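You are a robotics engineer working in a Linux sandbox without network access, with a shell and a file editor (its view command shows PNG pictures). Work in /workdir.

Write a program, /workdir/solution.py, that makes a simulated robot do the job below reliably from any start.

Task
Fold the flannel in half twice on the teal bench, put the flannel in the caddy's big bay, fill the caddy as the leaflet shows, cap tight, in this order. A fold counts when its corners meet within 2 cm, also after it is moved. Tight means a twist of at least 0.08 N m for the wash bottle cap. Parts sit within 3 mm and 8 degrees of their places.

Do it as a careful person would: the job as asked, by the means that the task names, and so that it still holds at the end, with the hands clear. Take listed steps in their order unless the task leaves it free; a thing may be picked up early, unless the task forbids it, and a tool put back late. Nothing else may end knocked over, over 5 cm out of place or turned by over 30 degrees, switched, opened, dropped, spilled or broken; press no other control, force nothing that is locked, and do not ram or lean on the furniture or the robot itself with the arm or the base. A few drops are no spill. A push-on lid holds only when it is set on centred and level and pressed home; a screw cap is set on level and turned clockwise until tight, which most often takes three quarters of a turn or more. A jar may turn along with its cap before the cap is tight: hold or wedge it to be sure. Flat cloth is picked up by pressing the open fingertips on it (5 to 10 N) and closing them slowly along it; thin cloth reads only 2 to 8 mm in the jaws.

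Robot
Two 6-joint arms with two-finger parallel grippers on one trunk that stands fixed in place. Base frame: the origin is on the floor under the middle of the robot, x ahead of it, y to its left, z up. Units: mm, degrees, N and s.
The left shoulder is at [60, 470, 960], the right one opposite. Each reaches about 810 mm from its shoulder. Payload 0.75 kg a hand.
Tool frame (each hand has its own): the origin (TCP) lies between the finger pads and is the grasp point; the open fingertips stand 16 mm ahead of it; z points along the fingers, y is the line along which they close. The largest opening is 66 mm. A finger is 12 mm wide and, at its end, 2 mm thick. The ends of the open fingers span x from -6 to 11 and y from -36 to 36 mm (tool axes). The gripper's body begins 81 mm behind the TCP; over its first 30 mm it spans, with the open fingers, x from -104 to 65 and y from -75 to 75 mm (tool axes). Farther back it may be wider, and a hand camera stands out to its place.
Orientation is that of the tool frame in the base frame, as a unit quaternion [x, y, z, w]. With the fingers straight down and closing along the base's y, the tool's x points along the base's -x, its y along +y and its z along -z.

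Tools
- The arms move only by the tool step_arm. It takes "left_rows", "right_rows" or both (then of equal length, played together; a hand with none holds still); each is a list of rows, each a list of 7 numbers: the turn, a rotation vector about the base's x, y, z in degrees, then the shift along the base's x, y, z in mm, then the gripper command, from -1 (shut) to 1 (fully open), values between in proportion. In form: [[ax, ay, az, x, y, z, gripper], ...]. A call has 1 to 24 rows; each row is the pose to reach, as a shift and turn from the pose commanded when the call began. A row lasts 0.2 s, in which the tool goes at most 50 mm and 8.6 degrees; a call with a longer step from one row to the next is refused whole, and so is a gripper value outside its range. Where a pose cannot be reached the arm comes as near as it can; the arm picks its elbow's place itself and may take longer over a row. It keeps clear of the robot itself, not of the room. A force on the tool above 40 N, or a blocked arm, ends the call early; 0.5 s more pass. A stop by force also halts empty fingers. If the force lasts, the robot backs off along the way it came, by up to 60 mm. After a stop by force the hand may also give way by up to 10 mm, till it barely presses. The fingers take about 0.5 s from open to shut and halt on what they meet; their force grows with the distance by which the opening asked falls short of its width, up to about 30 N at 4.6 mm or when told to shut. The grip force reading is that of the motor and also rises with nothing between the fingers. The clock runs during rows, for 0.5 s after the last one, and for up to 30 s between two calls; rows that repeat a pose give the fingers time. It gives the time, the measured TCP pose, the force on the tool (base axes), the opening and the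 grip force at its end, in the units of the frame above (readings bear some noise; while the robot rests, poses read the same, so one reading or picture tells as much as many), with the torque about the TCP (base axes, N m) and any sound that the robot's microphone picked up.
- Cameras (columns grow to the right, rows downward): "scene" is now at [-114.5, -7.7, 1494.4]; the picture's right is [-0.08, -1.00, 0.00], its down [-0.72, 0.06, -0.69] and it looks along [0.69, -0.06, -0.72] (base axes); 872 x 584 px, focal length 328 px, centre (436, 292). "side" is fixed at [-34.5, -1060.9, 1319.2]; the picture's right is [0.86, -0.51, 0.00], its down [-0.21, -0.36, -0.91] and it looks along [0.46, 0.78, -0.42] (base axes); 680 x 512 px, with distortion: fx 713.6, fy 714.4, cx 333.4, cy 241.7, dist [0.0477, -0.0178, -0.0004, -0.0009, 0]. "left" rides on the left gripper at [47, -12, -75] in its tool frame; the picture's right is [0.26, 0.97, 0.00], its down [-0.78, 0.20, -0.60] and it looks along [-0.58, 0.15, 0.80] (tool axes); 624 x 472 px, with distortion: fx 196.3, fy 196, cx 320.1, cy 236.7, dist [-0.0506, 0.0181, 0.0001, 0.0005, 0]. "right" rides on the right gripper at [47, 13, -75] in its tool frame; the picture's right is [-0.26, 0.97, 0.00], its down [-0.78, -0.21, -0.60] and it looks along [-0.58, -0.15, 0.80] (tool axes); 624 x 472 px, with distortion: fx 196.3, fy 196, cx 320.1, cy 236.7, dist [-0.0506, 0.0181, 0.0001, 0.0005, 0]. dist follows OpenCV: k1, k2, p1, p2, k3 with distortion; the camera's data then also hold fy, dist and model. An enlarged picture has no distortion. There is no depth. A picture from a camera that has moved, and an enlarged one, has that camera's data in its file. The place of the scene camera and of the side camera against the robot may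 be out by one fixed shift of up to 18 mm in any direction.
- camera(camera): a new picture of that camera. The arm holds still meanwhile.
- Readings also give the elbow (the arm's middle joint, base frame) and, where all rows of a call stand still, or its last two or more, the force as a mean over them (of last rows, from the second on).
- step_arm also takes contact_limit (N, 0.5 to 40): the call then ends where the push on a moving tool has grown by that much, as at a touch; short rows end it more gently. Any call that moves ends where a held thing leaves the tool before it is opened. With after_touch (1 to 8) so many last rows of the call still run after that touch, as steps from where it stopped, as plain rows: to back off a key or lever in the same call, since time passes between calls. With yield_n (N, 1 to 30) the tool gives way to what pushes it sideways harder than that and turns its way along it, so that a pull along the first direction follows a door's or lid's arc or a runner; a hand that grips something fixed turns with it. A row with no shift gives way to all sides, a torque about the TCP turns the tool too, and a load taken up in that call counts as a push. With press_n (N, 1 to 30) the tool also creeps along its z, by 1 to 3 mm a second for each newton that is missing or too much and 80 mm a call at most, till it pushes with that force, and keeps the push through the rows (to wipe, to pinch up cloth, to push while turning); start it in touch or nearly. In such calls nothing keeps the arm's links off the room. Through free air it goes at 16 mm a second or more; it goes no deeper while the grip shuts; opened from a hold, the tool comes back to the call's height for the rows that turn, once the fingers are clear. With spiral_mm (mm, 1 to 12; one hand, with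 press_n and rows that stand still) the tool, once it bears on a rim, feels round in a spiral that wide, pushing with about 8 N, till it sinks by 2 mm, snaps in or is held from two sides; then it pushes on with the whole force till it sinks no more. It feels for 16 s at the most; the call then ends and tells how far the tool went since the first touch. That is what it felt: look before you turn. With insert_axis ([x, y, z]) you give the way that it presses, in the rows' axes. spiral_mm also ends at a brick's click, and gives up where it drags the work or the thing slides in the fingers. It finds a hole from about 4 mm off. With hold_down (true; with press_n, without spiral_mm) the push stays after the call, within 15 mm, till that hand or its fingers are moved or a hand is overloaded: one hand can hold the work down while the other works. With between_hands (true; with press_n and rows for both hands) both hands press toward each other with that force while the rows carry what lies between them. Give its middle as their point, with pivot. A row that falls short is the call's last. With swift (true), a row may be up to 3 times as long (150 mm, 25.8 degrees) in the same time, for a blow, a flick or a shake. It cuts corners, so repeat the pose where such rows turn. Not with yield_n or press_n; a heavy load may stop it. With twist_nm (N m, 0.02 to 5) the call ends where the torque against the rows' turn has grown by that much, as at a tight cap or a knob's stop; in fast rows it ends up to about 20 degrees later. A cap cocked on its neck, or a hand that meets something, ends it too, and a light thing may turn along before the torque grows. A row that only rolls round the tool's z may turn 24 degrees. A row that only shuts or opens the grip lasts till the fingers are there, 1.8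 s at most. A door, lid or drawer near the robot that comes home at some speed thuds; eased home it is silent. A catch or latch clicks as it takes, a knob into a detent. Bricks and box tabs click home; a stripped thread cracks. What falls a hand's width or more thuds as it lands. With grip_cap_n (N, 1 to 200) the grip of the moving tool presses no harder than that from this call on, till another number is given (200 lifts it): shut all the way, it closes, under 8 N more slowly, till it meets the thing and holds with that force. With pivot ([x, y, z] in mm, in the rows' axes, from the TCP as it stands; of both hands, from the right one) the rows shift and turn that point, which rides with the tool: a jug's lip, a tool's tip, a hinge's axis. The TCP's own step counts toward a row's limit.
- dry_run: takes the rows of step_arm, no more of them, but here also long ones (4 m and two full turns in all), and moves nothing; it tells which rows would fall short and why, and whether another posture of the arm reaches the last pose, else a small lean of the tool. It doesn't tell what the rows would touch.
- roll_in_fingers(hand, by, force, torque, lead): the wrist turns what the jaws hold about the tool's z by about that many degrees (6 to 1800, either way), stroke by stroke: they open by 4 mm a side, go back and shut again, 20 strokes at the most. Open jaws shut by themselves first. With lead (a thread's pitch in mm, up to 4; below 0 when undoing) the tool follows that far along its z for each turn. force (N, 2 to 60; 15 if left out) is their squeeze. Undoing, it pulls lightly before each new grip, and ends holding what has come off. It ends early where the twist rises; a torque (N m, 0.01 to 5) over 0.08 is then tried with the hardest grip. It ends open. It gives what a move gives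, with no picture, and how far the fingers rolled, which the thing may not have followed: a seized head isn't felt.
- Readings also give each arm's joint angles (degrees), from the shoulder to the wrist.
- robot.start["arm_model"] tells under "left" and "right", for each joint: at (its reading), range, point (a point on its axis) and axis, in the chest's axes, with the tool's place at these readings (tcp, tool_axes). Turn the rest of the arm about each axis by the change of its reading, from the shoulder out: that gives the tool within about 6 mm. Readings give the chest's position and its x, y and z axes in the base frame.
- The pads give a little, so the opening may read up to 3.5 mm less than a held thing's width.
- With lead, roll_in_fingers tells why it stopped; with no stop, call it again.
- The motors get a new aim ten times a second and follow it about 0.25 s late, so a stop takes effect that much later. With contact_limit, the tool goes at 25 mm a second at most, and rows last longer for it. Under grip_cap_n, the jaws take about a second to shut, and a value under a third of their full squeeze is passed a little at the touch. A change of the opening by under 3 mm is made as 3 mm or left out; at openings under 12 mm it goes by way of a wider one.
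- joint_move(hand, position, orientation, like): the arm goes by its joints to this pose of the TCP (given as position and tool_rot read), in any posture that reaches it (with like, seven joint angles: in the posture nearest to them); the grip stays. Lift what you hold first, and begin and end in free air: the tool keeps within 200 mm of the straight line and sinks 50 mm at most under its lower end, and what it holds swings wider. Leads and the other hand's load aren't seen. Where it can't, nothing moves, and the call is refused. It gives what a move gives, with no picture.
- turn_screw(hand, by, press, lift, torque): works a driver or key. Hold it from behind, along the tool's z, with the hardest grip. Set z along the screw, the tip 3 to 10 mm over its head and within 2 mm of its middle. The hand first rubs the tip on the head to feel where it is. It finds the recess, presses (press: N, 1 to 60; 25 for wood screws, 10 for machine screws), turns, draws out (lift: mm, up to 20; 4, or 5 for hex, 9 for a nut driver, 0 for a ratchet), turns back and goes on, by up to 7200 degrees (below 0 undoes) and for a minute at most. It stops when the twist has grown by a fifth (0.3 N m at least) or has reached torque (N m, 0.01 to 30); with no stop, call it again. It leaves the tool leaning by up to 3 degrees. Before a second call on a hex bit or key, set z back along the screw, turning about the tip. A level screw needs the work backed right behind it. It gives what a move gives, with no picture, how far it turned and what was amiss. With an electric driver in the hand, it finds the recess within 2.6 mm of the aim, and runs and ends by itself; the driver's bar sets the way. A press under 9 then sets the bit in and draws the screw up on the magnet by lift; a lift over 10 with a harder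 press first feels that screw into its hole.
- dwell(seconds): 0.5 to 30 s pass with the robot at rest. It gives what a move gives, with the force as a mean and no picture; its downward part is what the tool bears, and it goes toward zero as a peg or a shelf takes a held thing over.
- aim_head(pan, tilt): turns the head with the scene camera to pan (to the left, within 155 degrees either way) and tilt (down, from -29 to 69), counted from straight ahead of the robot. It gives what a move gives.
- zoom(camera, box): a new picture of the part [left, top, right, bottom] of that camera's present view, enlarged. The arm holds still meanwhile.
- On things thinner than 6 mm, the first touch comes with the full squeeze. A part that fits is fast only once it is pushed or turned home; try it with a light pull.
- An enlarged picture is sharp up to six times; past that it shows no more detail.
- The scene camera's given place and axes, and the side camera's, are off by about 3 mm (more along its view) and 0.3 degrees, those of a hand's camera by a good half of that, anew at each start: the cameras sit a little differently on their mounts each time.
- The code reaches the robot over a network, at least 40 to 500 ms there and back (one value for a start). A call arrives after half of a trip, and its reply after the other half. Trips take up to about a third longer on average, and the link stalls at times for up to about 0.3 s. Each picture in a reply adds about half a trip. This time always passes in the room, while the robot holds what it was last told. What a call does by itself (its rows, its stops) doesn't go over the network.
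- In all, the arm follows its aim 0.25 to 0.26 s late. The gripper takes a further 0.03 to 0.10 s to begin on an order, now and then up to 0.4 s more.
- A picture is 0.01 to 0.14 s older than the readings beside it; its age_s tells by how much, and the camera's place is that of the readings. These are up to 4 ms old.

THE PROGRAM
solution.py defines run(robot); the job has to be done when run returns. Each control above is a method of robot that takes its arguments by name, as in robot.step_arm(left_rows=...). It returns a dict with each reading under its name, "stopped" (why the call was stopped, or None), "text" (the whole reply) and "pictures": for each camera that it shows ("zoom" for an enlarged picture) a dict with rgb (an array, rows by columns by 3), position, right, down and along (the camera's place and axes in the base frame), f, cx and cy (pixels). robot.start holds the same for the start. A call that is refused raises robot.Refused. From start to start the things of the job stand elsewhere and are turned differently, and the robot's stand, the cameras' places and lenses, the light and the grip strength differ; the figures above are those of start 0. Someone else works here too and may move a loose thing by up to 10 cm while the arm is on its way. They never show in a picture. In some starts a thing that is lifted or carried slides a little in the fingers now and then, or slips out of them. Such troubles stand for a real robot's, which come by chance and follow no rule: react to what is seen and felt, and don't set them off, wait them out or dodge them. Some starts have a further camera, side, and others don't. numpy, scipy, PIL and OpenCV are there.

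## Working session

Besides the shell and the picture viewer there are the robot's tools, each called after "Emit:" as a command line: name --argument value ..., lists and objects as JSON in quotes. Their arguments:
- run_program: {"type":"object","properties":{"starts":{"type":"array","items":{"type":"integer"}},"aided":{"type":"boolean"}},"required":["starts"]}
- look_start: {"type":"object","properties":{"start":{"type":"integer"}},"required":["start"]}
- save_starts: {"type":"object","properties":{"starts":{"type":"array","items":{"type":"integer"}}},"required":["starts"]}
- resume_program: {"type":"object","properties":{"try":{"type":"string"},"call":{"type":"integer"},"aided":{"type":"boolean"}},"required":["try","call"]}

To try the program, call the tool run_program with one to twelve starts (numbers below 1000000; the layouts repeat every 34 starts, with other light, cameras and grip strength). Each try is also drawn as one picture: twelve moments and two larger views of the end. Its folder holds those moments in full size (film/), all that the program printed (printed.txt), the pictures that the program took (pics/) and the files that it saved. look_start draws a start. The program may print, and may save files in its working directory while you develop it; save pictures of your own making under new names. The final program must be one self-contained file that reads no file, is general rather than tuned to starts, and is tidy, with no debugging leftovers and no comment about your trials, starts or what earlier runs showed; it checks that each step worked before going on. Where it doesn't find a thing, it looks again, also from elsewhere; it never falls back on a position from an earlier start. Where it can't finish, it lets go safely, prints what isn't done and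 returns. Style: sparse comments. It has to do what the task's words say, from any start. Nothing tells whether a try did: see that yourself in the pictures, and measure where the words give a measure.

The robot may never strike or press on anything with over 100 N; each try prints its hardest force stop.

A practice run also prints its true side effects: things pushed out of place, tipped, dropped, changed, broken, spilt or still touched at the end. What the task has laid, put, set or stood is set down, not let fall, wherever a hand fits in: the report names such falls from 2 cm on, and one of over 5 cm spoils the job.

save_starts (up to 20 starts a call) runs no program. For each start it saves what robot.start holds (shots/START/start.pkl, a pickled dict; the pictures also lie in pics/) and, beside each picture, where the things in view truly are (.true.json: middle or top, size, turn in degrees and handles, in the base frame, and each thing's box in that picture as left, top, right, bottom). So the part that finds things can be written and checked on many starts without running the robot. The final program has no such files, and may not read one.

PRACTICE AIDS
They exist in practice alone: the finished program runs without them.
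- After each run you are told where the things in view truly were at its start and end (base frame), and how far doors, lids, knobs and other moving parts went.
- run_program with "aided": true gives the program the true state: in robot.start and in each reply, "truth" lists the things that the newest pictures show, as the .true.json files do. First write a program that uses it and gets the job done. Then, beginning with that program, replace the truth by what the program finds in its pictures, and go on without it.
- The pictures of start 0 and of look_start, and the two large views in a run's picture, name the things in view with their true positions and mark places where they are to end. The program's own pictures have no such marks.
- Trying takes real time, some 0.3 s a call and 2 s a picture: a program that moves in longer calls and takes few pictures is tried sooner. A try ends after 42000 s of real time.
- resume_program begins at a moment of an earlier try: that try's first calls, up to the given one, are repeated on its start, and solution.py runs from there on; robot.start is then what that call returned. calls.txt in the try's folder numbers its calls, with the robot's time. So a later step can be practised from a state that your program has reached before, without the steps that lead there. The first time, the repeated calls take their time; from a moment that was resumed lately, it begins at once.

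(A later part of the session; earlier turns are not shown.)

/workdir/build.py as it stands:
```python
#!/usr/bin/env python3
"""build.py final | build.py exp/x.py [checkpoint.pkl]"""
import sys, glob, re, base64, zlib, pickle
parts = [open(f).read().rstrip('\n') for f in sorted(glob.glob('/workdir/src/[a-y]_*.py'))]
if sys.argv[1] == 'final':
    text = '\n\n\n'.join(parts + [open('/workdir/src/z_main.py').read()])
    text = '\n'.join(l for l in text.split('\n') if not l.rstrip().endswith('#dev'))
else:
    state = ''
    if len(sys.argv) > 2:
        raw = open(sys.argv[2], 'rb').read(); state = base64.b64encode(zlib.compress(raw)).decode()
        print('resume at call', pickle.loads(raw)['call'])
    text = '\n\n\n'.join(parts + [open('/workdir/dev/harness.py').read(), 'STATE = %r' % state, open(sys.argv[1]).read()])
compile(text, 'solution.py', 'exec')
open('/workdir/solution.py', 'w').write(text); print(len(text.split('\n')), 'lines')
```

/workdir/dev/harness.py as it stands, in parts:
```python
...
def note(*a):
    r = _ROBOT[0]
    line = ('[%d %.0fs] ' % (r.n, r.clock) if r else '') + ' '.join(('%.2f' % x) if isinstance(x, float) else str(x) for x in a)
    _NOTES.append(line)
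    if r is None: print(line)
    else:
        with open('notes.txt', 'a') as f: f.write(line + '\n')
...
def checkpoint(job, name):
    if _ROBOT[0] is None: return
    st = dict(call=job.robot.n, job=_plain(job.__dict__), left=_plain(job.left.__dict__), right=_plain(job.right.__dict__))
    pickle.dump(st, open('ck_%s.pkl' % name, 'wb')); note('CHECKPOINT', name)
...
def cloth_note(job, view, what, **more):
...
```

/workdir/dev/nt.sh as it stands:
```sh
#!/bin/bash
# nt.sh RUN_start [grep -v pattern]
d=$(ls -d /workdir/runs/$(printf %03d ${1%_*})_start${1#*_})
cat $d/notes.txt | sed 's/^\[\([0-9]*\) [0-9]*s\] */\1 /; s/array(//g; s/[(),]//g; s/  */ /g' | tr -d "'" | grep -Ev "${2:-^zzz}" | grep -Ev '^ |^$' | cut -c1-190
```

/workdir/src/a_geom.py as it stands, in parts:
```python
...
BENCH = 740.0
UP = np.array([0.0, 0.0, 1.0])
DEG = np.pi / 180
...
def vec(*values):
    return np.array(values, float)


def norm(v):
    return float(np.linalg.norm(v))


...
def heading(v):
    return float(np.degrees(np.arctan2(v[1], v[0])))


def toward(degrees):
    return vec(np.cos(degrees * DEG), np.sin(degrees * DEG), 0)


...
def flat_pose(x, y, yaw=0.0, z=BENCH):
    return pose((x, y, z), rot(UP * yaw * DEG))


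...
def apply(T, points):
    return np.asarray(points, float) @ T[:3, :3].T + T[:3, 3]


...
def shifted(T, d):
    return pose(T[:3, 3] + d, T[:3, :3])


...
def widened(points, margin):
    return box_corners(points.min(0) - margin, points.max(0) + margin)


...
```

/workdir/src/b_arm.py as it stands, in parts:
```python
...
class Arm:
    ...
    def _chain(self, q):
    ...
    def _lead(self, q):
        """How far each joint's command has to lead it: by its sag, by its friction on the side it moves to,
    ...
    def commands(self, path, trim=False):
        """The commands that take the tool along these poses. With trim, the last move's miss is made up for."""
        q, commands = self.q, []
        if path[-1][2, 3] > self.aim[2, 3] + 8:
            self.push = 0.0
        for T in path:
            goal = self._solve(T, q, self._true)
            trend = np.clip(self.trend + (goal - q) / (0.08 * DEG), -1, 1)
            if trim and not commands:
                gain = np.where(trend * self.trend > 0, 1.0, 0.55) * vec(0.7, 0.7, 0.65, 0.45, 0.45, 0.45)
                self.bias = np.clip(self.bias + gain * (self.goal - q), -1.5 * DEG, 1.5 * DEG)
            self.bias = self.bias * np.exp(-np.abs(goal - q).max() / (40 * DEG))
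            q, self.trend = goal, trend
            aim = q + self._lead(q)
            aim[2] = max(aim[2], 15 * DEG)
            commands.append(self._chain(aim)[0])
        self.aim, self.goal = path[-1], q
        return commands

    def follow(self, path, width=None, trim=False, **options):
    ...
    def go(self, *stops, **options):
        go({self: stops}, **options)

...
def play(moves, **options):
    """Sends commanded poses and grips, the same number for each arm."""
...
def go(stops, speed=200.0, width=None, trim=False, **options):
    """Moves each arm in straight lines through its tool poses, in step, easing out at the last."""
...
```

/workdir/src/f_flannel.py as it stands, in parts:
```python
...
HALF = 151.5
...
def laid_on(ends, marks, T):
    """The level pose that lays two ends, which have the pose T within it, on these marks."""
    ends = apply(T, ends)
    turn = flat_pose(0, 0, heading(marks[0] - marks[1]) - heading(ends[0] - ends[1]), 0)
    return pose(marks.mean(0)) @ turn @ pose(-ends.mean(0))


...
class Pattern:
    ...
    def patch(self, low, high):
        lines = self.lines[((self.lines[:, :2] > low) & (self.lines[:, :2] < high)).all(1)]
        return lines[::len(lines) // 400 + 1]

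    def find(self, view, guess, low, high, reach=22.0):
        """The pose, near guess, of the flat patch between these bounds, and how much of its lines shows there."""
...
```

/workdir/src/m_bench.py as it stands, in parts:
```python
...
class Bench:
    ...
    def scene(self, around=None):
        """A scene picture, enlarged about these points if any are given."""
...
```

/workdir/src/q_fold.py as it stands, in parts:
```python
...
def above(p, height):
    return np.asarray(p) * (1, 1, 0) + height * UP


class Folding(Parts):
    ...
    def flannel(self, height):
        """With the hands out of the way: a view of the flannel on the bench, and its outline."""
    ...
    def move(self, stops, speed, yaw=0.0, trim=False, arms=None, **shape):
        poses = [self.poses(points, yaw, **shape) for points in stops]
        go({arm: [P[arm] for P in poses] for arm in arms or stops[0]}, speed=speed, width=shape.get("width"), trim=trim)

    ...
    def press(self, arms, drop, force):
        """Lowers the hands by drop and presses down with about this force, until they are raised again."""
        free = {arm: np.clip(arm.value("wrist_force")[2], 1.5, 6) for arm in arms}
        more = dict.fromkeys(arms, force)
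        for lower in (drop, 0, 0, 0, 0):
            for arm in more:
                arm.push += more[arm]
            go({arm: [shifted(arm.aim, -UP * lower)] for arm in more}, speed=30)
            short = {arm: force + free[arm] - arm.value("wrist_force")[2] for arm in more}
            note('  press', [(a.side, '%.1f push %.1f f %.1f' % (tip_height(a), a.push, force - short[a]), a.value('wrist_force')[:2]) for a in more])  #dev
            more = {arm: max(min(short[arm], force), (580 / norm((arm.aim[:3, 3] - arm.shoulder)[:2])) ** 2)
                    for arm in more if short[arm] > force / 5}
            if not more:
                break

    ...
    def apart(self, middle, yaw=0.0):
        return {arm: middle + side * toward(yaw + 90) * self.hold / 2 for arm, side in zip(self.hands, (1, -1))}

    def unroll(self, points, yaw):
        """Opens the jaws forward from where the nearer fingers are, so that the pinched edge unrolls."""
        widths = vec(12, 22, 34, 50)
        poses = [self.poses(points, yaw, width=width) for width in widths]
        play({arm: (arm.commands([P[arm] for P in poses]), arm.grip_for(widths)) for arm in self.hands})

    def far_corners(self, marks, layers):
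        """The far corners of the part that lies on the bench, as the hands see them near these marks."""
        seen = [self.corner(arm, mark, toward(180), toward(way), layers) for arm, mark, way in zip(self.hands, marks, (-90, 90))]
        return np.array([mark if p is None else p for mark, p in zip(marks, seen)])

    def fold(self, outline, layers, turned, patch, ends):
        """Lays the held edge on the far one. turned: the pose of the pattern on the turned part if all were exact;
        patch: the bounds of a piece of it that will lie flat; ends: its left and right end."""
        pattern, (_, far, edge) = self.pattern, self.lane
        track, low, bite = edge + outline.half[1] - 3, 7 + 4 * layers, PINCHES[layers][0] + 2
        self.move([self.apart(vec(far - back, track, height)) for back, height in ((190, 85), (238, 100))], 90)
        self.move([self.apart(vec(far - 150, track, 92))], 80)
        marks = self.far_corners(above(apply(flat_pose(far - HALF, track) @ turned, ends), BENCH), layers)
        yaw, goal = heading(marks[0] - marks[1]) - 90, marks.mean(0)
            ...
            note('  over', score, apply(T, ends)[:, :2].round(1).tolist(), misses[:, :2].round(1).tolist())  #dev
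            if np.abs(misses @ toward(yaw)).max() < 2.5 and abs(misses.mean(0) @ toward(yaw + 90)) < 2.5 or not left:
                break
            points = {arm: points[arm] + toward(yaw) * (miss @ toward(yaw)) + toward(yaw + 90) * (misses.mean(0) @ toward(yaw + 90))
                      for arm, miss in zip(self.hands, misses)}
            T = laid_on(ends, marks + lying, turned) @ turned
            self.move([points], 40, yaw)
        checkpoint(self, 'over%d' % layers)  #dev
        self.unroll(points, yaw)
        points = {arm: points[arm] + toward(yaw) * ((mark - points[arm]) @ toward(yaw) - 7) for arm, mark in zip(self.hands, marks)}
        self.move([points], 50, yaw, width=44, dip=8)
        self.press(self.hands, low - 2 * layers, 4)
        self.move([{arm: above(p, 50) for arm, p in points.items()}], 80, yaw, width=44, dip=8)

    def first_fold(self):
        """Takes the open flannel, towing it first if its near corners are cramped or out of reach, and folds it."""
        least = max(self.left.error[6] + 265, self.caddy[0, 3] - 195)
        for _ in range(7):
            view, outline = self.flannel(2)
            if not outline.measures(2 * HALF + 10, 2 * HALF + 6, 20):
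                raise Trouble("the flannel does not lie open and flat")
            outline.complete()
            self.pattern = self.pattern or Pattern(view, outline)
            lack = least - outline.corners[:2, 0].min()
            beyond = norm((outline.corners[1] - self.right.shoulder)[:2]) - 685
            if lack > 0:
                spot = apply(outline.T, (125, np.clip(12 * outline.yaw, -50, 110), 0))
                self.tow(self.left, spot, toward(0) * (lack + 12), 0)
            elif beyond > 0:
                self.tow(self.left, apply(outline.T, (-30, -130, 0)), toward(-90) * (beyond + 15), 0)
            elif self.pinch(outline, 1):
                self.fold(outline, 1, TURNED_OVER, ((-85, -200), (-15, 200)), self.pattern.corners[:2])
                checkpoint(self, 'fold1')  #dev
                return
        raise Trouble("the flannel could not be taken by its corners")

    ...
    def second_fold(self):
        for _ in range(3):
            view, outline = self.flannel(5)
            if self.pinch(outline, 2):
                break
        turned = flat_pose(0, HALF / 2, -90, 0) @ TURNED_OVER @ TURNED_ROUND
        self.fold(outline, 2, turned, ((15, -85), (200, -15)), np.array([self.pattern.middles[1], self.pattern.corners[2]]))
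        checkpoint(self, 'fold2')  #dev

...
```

View /workdir/tmp/a.png

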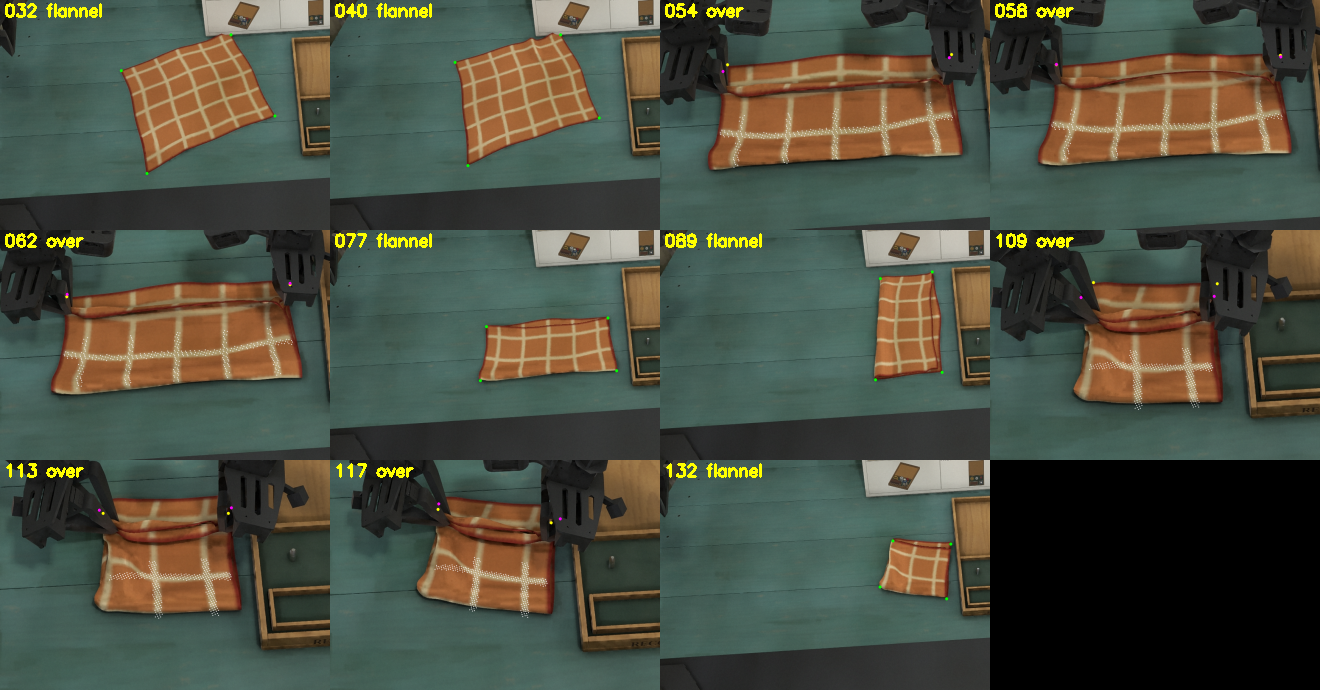

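```bash
cd /workdir
python3 - <<'EOF'
p='/workdir/src/b_arm.py'; s=open(p).read()
s=s.replace('''            aim = q + self._lead(q)
            aim[2] = max(aim[2], 15 * DEG)
            commands.append(self._chain(aim)[0])
        self.aim, self.goal = path[-1], q
        return commands
''','''            commands.append(self.holding(q))
        self.aim, self.goal = path[-1], q
        return commands

    def holding(self, q):
        aim = q + self._lead(q)
        aim[2] = max(aim[2], 15 * DEG)
        return self._chain(aim)[0]
''')
open(p,'w').write(s)
p='/workdir/src/q_fold.py'; s=open(p).read()
s=s.replace('''            go({arm: [shifted(arm.aim, -UP * lower)] for arm in more}, speed=30)
''','''            if lower:
                go({arm: [shifted(arm.aim, -UP * lower)] for arm in more}, speed=30)
            else:
                play({arm: ([arm.holding(arm.goal)], arm.grip) for arm in more})
''')
old=s[s.index('    def fold(self'):s.index('        self.unroll(points, yaw)\n')]
new='''    def fold(self, outline, layers, turned, patch, ends, weights):
        """Lays the held edge on the far one, and anew while it misses. turned: the pose of the pattern on the turned
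        part if all were exact; patch: the bounds of a piece that will lie flat; ends: its two ends, of these weights."""
        pattern, (_, far, edge) = self.pattern, self.lane
        track, low, bite = edge + outline.half[1] - 3, 7 + 4 * layers, 42 - 4 * layers
        self.move([self.apart(vec(far - back, track, height)) for back, height in ((190, 85), (232, 100))], 90)
        self.move([self.apart(vec(far - 130, track, 92))], 80)
        marks = self.far_corners(above(apply(flat_pose(far - HALF, track) @ turned, ends), BENCH), layers)
        yaw, lying = heading(marks[0] - marks[1]) - 90, UP * (5 * layers)
        points = self.apart(above(marks.mean(0) - toward(yaw) * bite, low), yaw)
        for left in (3, 2, 1, 0):
            arc = [{arm: above(p - toward(yaw) * back, height) for arm, p in points.items()}
                   for back, height in ((45, 80), (17, 52), (4, 28), (0, low))]
            self.move(arc, 70, yaw)
            marks = self.far_corners(marks, layers)
            view = self.scene(widened(np.r_[marks, marks - (HALF, 0, 0)], 30))
            T, score = pattern.find(view, laid_on(ends, marks + lying, turned) @ turned, *patch)
            at = apply(T, ends)
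            misses = (marks - at)[:, :2]
            cloth_note(self, view, 'over', marks=marks, ends=at, lines=apply(T, pattern.patch(*patch)))  #dev
            hinge = at.mean(0) - toward(yaw) * HALF
            ways = np.stack([np.tile(toward(yaw), (2, 1)), np.cross(UP, at - hinge)], -1)[:, :2]
            (slip, turn), *_ = np.linalg.lstsq((ways * weights[:, None, None]).reshape(4, 2), (misses * weights[:, None]).ravel(), rcond=None)
            note('  over', score, at[:, :2].round(1).tolist(), misses.round(1).tolist(), slip, turn / DEG)  #dev
            if score < 0.45 or not left or (np.linalg.norm(ways @ (slip, turn), axis=1) * weights).max() < 3.5:
                break
            self.move([{arm: above(p - toward(yaw) * back, height) for arm, p in points.items()} for back, height in ((25, 50), (70, 88))], 80, yaw)
            points = {arm: p + toward(yaw) * slip + np.cross(UP, p - hinge) * turn for arm, p in points.items()}
        checkpoint(self, 'over%d' % layers)  #dev
'''
s=s.replace(old,new)
s=s.replace("self.pattern.corners[:2])","self.pattern.corners[:2], vec(1, 1))")
s=s.replace("np.array([self.pattern.middles[1], self.pattern.corners[2]]))","np.array([self.pattern.middles[1], self.pattern.corners[2]]), vec(0.25, 1))")
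open(p,'w').write(s)
EOF
cat > exp/f4.py <<'EOF'
def experiment(job):
    job.second_fold()
    job.flannel(8)
EOF
./build.py exp/f4.py runs/046_start14/ck_turned.pkl
```

```text
resume at call 84
2028 lines
```

```bash
cd /workdir && ls && wc -l src/*.py
```

```text
build.py
dev
exp
mont.py
pics
runs
shots
show.py
solution.py
src
start0
tmp
tools_m.py
  239 src/a_geom.py
  317 src/b_arm.py
  223 src/c_fit.py
  181 src/d_shapes.py
   76 src/e_room.py
  109 src/f_flannel.py
   86 src/m_bench.py
  400 src/p_parts.py
  276 src/q_fold.py
    2 src/y_job.py
 1909 total
```

```bash
cd /workdir && cat src/q_fold.py
```

```text
# ---------------------------------------------------------------- folding

TURNED_OVER = pose(R=np.diag([-1.0, 1.0, -1.0]))
TURNED_ROUND = pose(R=np.diag([-1.0, -1.0, 1.0]))
# For so many layers: the jaws' opening, how far in from the side they pinch, their forward tilt, and their push.
PINCHES = {1: (36, 9, 1, 5), 2: (48, 14, 3, 7), 4: (46, 14, 4, 7)}


def tip_pose(arm, p, yaw=0.0, width=0.0, lean=10.0, dip=0.0):
    """The hand turned to the other one, jaws along yaw, its nearer fingertip at p (z from the bench).
    It leans further, and then tips forward, as far as its reach demands."""
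    side = np.sign(arm.shoulder[1])
    for total in np.arange(lean, 85):
        over = min(total, max(lean, 40))
        R = rot(np.cross(toward(yaw), UP) * (dip + total - over) * DEG) @ hand_pose(p, yaw - 90 * side, over)[:3, :3]
        T = pose(p + UP * (BENCH + 6 * np.sin(over * DEG)), R) @ pose((-4, side * width / 2, -TIP))
        if arm.stretch(T) < -8:
            break
    return T


def above(p, height):
    return np.asarray(p) * (1, 1, 0) + height * UP


class Folding(Parts):
    """Folds the flannel with both hands, always from its near edge to its far one, in a lane beside the caddy."""

    def __init__(self, robot):
        super().__init__(robot)
        self.pattern = self.hold = None

    @property
    def hands(self):
        return self.left, self.right

    @property
    def lane(self):
        """The near edge before a fold, the far edge after it, and the right edge."""
        x, y = self.caddy[:2, 3]
        return max(292, x - 155), max(450, x - 10), y + 143

    def flannel(self, height):
        """With the hands out of the way: a view of the flannel on the bench, and its outline."""
        for arm in self.hands:
            self.park(arm)
        low, high = self.caddy[:3, 3] + vec(-240, 60, 0), self.caddy[:3, 3] + vec(260, 700, 0)
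        view = self.scene(box_corners(low, high))
        view.hide(apply(self.caddy, box_corners((-165, -103, 0), (165, 103, RIM))), 2)
        points = flannel_points(view, low, high, height)
        if len(points) < 8000:
            raise Trouble("the flannel was not found")
        outline = Outline(points)
        note('outline', outline.corners[:, :2].round().tolist(), 2 * outline.half[:2], outline.yaw); cloth_note(self, view, 'flannel', seen=outline.corners)  #dev
        return view, outline

    # Hands on the cloth

    def poses(self, points, yaw=0.0, share=20.0, **shape):
        """Poses for the hands at these points. Close together they lean apart, the right one by share at least."""
        poses = {arm: tip_pose(arm, p, yaw, **shape) for arm, p in points.items()}
        if len(points) == 2 and norm(points[self.left] - points[self.right]) < 240:
            poses[self.right] = tip_pose(self.right, points[self.right], yaw, lean=share, **shape)
            lean = np.degrees(np.arcsin(poses[self.right][:3, 2] @ toward(yaw + 90)))
            poses[self.left] = tip_pose(self.left, points[self.left], yaw, lean=max(54 - lean, 20), **shape)
        return poses

    def move(self, stops, speed, yaw=0.0, trim=False, arms=None, **shape):
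        poses = [self.poses(points, yaw, **shape) for points in stops]
        go({arm: [P[arm] for P in poses] for arm in arms or stops[0]}, speed=speed, width=shape.get("width"), trim=trim)

    def hover(self, points, yaw=0.0, **shape):
        for arm, T in self.poses(points, yaw, **shape).items():
            self.travel(T, arm=arm, width=shape.get("width", 0))

    def press(self, arms, drop, force):
        """Lowers the hands by drop and presses down with about this force, until they are raised again."""
        free = {arm: np.clip(arm.value("wrist_force")[2], 1.5, 6) for arm in arms}
        more = dict.fromkeys(arms, force)
        for lower in (drop, 0, 0, 0, 0):
            for arm in more:
                arm.push += more[arm]
            if lower:
                go({arm: [shifted(arm.aim, -UP * lower)] for arm in more}, speed=30)
            else:
                play({arm: ([arm.holding(arm.goal)], arm.grip) for arm in more})
            short = {arm: force + free[arm] - arm.value("wrist_force")[2] for arm in more}
            note('  press', [(a.side, '%.1f push %.1f f %.1f' % (tip_height(a), a.push, force - short[a]), a.value('wrist_force')[:2]) for a in more])  #dev
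            more = {arm: max(min(short[arm], force), (580 / norm((arm.aim[:3, 3] - arm.shoulder)[:2])) ** 2)
                    for arm in more if short[arm] > force / 5}
            if not more:
                break

    def tow(self, arm, spot, shift, height):
        """Pulls the flannel along by a spot near its leading edge, under the shut fingertips."""
        T = hand_pose(above(spot, BENCH + height + 2), heading(shift), 20) @ pose((-4, 0, -TIP))
        self.travel(shifted(T, 40 * UP), arm=arm, width=0)
        arm.go(shifted(T, 10 * UP), speed=80)
        self.press([arm], 10 + height, 8)
        arm.go(shifted(arm.aim, shift), speed=40)
        note('  towed', shift, arm.value('wrist_force'), tip_height(arm))  #dev
        arm.go(shifted(arm.aim, 50 * UP), speed=80)

    def slide(self, outline, end, spots):
        """Drags the folded flannel to this pose under the shut fingertips, set on these spots of it."""
        def least(T):
            return apply(T, SQUARE * outline.half).min(0) * vec(1, 1, 0)

        change = gap(end, outline.T)
        bound = np.minimum(least(outline.T), least(end))
        path = [nudged(outline.T, change * s) for s in np.linspace(0, 1, int(norm(change * vec(1, 1, 0, 0, 0, 190)) / 25) + 2)]
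        path = [shifted(T, np.maximum(bound - least(T), 0)) for T in path]

        def at(T, height):
            return {arm: above(apply(T, spot), height) for arm, spot in spots.items()}

        self.hover(at(path[0], 40))
        self.move([at(path[0], 12)], 80)
        self.press(spots, 11, 5)
        self.move([at(T, 1) for T in path[1:]], 70)
        note('  slid', [(a.side, a.value('wrist_force')) for a in spots])  #dev
        self.move([at(path[-1], 50)], 80)

    def corner(self, arm, guess, ahead, inward, layers):
        view = arm.look(widened(guess[None], 65))
        view.hide(apply(self.caddy, box_corners((-165, -103, 0), (165, 103, RIM))), 6)
        seen = corner_in(view, guess, ahead, inward, 1.5 * layers)
        note('  corner', arm.side, seen if seen is None else (seen[:2], (seen - guess)[:2])); keep_view(view, what='corner', guess=guess, seen=seen)  #dev
        return seen

    def gather(self, arms):
        """Shuts the pressing fingers slowly. Returns False if a stop cut that short."""
        try:
            set_widths(arms, 0, int(arms[0].width / 13) + 1)
        except Stopped:
            return False
        return True

    def pinch(self, outline, layers):
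        """Pinches up the near edge, with all its layers, by its two corners.
        Returns False if it is no longer where the outline has it."""
        (width, inset, dip, force), yaw = PINCHES[layers], outline.yaw
        ahead, inward = toward(yaw), {self.left: toward(yaw - 90), self.right: toward(yaw + 90)}
        corners, missing = dict(zip(self.hands, outline.corners)), self.hands

        def at(height, forward=0.0):
            return {arm: above(corners[arm] + inset * inward[arm] + (forward - 5.5) * ahead, height) for arm in self.hands}

        def left_behind(arm):
            seen = self.corner(arm, corners[arm], ahead, inward[arm], layers)
            return seen is not None and (seen - corners[arm]) @ (ahead + inward[arm]) < 20

        self.hover(at(40), yaw, width=width, dip=dip)
        for attempt in range(4):
            for arm in missing:
                seen = self.corner(arm, corners[arm], ahead, inward[arm], layers)
                if not attempt and (seen is None or norm(seen - corners[arm]) > 16):
                    return False
                corners[arm] = corners[arm] if seen is None else seen
            self.move([at(7 + layers)], 60, yaw, True, missing, width=width, dip=dip)
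            self.press(missing, 7 + layers, force + attempt)
            note('  tips', [(a.side, apply(a.T, (4, -np.sign(a.shoulder[1]) * width / 2, TIP)) - at(BENCH)[a]) for a in missing])  #dev
            if self.gather(missing):
                note('  shut', self.left.width, self.right.width)  #dev
                self.move([at(35, width / 2 + 8)], 60, yaw)
                missing = [arm for arm in self.hands if arm.width < 1.1 * min(layers, 2) or layers > 1 and left_behind(arm)]
                note('  pinched', self.left.width, self.right.width, [a.side for a in missing])  #dev
                if not missing:
                    self.hold = norm(at(0)[self.left] - at(0)[self.right])
                    return True
                self.move([at(4 + 2 * layers, width / 2 + 8)], 50, yaw)
            set_widths(missing, width, 2)
            self.move([at(40)], 60, yaw, False, missing, width=width, dip=dip)
        raise Trouble("the flannel could not be pinched up")

    def apart(self, middle, yaw=0.0):
        return {arm: middle + side * toward(yaw + 90) * self.hold / 2 for arm, side in zip(self.hands, (1, -1))}

    def unroll(self, points, yaw):
        """Opens the jaws forward from where the nearer fingers are, so that the pinched edge unrolls."""
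        widths = vec(12, 22, 34, 50)
        poses = [self.poses(points, yaw, width=width) for width in widths]
        play({arm: (arm.commands([P[arm] for P in poses]), arm.grip_for(widths)) for arm in self.hands})

    def far_corners(self, marks, layers):
        """The far corners of the part that lies on the bench, as the hands see them near these marks."""
        seen = [self.corner(arm, mark, toward(180), toward(way), layers) for arm, mark, way in zip(self.hands, marks, (-90, 90))]
        return np.array([mark if p is None else p for mark, p in zip(marks, seen)])

    def fold(self, outline, layers, turned, patch, ends, weights):
        """Lays the held edge on the far one, and anew while it misses. turned: the pose of the pattern on the turned
        part if all were exact; patch: the bounds of a piece that will lie flat; ends: its two ends, of these weights."""
        pattern, (_, far, edge) = self.pattern, self.lane
        track, low, bite = edge + outline.half[1] - 3, 7 + 4 * layers, 42 - 4 * layers
        self.move([self.apart(vec(far - back, track, height)) for back, height in ((190, 85), (232, 100))], 90)
        self.move([self.apart(vec(far - 130, track, 92))], 80)
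        marks = self.far_corners(above(apply(flat_pose(far - HALF, track) @ turned, ends), BENCH), layers)
        yaw, lying = heading(marks[0] - marks[1]) - 90, UP * (5 * layers)
        points = self.apart(above(marks.mean(0) - toward(yaw) * bite, low), yaw)
        for left in (3, 2, 1, 0):
            arc = [{arm: above(p - toward(yaw) * back, height) for arm, p in points.items()}
                   for back, height in ((45, 80), (17, 52), (4, 28), (0, low))]
            self.move(arc, 70, yaw)
            marks = self.far_corners(marks, layers)
            view = self.scene(widened(np.r_[marks, marks - (HALF, 0, 0)], 30))
            T, score = pattern.find(view, laid_on(ends, marks + lying, turned) @ turned, *patch)
            at = apply(T, ends)
            misses = (marks - at)[:, :2]
            cloth_note(self, view, 'over', marks=marks, ends=at, lines=apply(T, pattern.patch(*patch)))  #dev
            hinge = at.mean(0) - toward(yaw) * HALF
            ways = np.stack([np.tile(toward(yaw), (2, 1)), np.cross(UP, at - hinge)], -1)[:, :2]
            (slip, turn), *_ = np.linalg.lstsq((ways * weights[:, None, None]).reshape(4, 2), (misses * weights[:, None]).ravel(), rcond=None)
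            note('  over', score, at[:, :2].round(1).tolist(), misses.round(1).tolist(), slip, turn / DEG)  #dev
            if score < 0.45 or not left or (np.linalg.norm(ways @ (slip, turn), axis=1) * weights).max() < 3.5:
                break
            self.move([{arm: above(p - toward(yaw) * back, height) for arm, p in points.items()} for back, height in ((25, 50), (70, 88))], 80, yaw)
            points = {arm: p + toward(yaw) * slip + np.cross(UP, p - hinge) * turn for arm, p in points.items()}
        checkpoint(self, 'over%d' % layers)  #dev
        self.unroll(points, yaw)
        points = {arm: points[arm] + toward(yaw) * ((mark - points[arm]) @ toward(yaw) - 7) for arm, mark in zip(self.hands, marks)}
        self.move([points], 50, yaw, width=44, dip=8)
        self.press(self.hands, low - 2 * layers, 4)
        self.move([{arm: above(p, 50) for arm, p in points.items()}], 80, yaw, width=44, dip=8)

    def first_fold(self):
        """Takes the open flannel, towing it first if its near corners are cramped or out of reach, and folds it."""
        least = max(self.left.error[6] + 265, self.caddy[0, 3] - 195)
        for _ in range(7):
            view, outline = self.flannel(2)
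            if not outline.measures(2 * HALF + 10, 2 * HALF + 6, 20):
                raise Trouble("the flannel does not lie open and flat")
            outline.complete()
            self.pattern = self.pattern or Pattern(view, outline)
            lack = least - outline.corners[:2, 0].min()
            beyond = norm((outline.corners[1] - self.right.shoulder)[:2]) - 685
            if lack > 0:
                spot = apply(outline.T, (125, np.clip(12 * outline.yaw, -50, 110), 0))
                self.tow(self.left, spot, toward(0) * (lack + 12), 0)
            elif beyond > 0:
                self.tow(self.left, apply(outline.T, (-30, -130, 0)), toward(-90) * (beyond + 15), 0)
            elif self.pinch(outline, 1):
                self.fold(outline, 1, TURNED_OVER, ((-85, -200), (-15, 200)), self.pattern.corners[:2], vec(1, 1))
                checkpoint(self, 'fold1')  #dev
                return
        raise Trouble("the flannel could not be taken by its corners")

    def turn(self):
        near, _, edge = self.lane
        view, outline = self.flannel(5)
        self.slide(outline, flat_pose(near + HALF, edge + HALF / 2, -94), {self.left: vec(-52, 130, 0), self.right: vec(55, -130, 0)})
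        checkpoint(self, 'turned')  #dev

    def second_fold(self):
        for _ in range(3):
            view, outline = self.flannel(5)
            if self.pinch(outline, 2):
                break
        turned = flat_pose(0, HALF / 2, -90, 0) @ TURNED_OVER @ TURNED_ROUND
        self.fold(outline, 2, turned, ((15, -85), (200, -15)), np.array([self.pattern.middles[1], self.pattern.corners[2]]), vec(0.25, 1))
        checkpoint(self, 'fold2')  #dev

    def lay_in_bay(self):
        for _ in range(3):
            view, outline = self.flannel(8)
            if self.pinch(outline, 4):
                break
        start, bay = above(outline.T[:3, 3], 0), above(apply(self.caddy, BAY), 0)
        while self.left.stretch(tip_pose(self.left, self.apart(bay + vec(72, 0, 135))[self.left])) > -8:
            bay += vec(-2, 6, 0)
        self.move([self.apart(p) for p in (start + vec(20, 0, 110), start + vec(60, 0, 165), bay + vec(66, 0, 165))], 100)
        cloth_note(self, self.scene(box_corners(bay - 200 + BENCH * UP, bay + 200 + BENCH * UP)), 'carry')  #dev
        self.move([self.apart(bay + vec(x, 0, height)) for x, height in ((72, 135), (40, 90), (-10, 50), (-45, 28))], 70)
        set_widths(self.hands, 20)
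        set_widths(self.hands, 44)
        self.move([self.apart(bay + vec(-67, 0, 90))], 80, width=44)
        checkpoint(self, 'laid')  #dev
```

Emit:
resume_program --try "046_start14" --call 84 --aided true

```text
start 14: the program ran to its end; ended at 263 s after 40 calls; force stops 0; side effects: none; picture: runs/047_start14/film.png
truly, at the start (base frame, mm): flannel middle [460.0, 183.0, 741.0], its own corners [[253.0, 264.0, 741.0], [375.0, -12.0, 741.0], [655.0, 105.0, 744.0], [534.0, 381.0, 743.0]], 100% lying open; teal bench top [570.0, -20.0, 740.0], turned -90.0 degrees; caddy's big bay top [501.0, -170.0, 748.0], turned -90.0 degrees; velvet record brush middle [311.0, -475.0, 758.0], turned -177.0 degrees; record wash bottle middle [419.0, -541.0, 780.0], turned 42.0 degrees; record weight middle [484.0, -365.0, 758.0], turned -95.0 degrees; spindle adapter middle [546.0, -468.0, 749.0], turned 155.0 degrees; spindle adapter middle [284.0, -338.0, 749.0], turned -162.0 degrees; stylus brush middle [744.0, -343.0, 760.0], turned -31.0 degrees; wash bottle cap middle [661.0, -367.0, 749.0], turned 115.0 degrees; record care caddy middle [435.0, -170.0, 761.0], turned -90.0 degrees; brush stand middle [545.0, -335.0, 749.0], turned -180.0 degrees
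truly, at the end (base frame, mm): flannel middle [385.0, 39.0, 746.0], its own corners [[448.0, -39.0, 744.0], [455.0, -27.0, 750.0], [448.0, -38.0, 753.0], [447.0, -39.0, 742.0]], 27% lying open; teal bench top [570.0, -20.0, 740.0], turned -90.0 degrees; caddy's big bay top [501.0, -170.0, 748.0], turned -90.0 degrees; velvet record brush middle [311.0, -475.0, 758.0], turned -177.0 degrees; record wash bottle middle [419.0, -541.0, 780.0], turned 42.0 degrees; record weight middle [484.0, -365.0, 758.0], turned -95.0 degrees; spindle adapter middle [546.0, -468.0, 749.0], turned 155.0 degrees; spindle adapter middle [284.0, -338.0, 749.0], turned -162.0 degrees; stylus brush middle [744.0, -343.0, 760.0], turned -31.0 degrees; wash bottle cap middle [661.0, -367.0, 749.0], turned 115.0 degrees; brush stand middle [545.0, -335.0, 749.0], turned -180.0 degrees; record care caddy middle [435.0, -170.0, 761.0], turned -90.0 degrees
```

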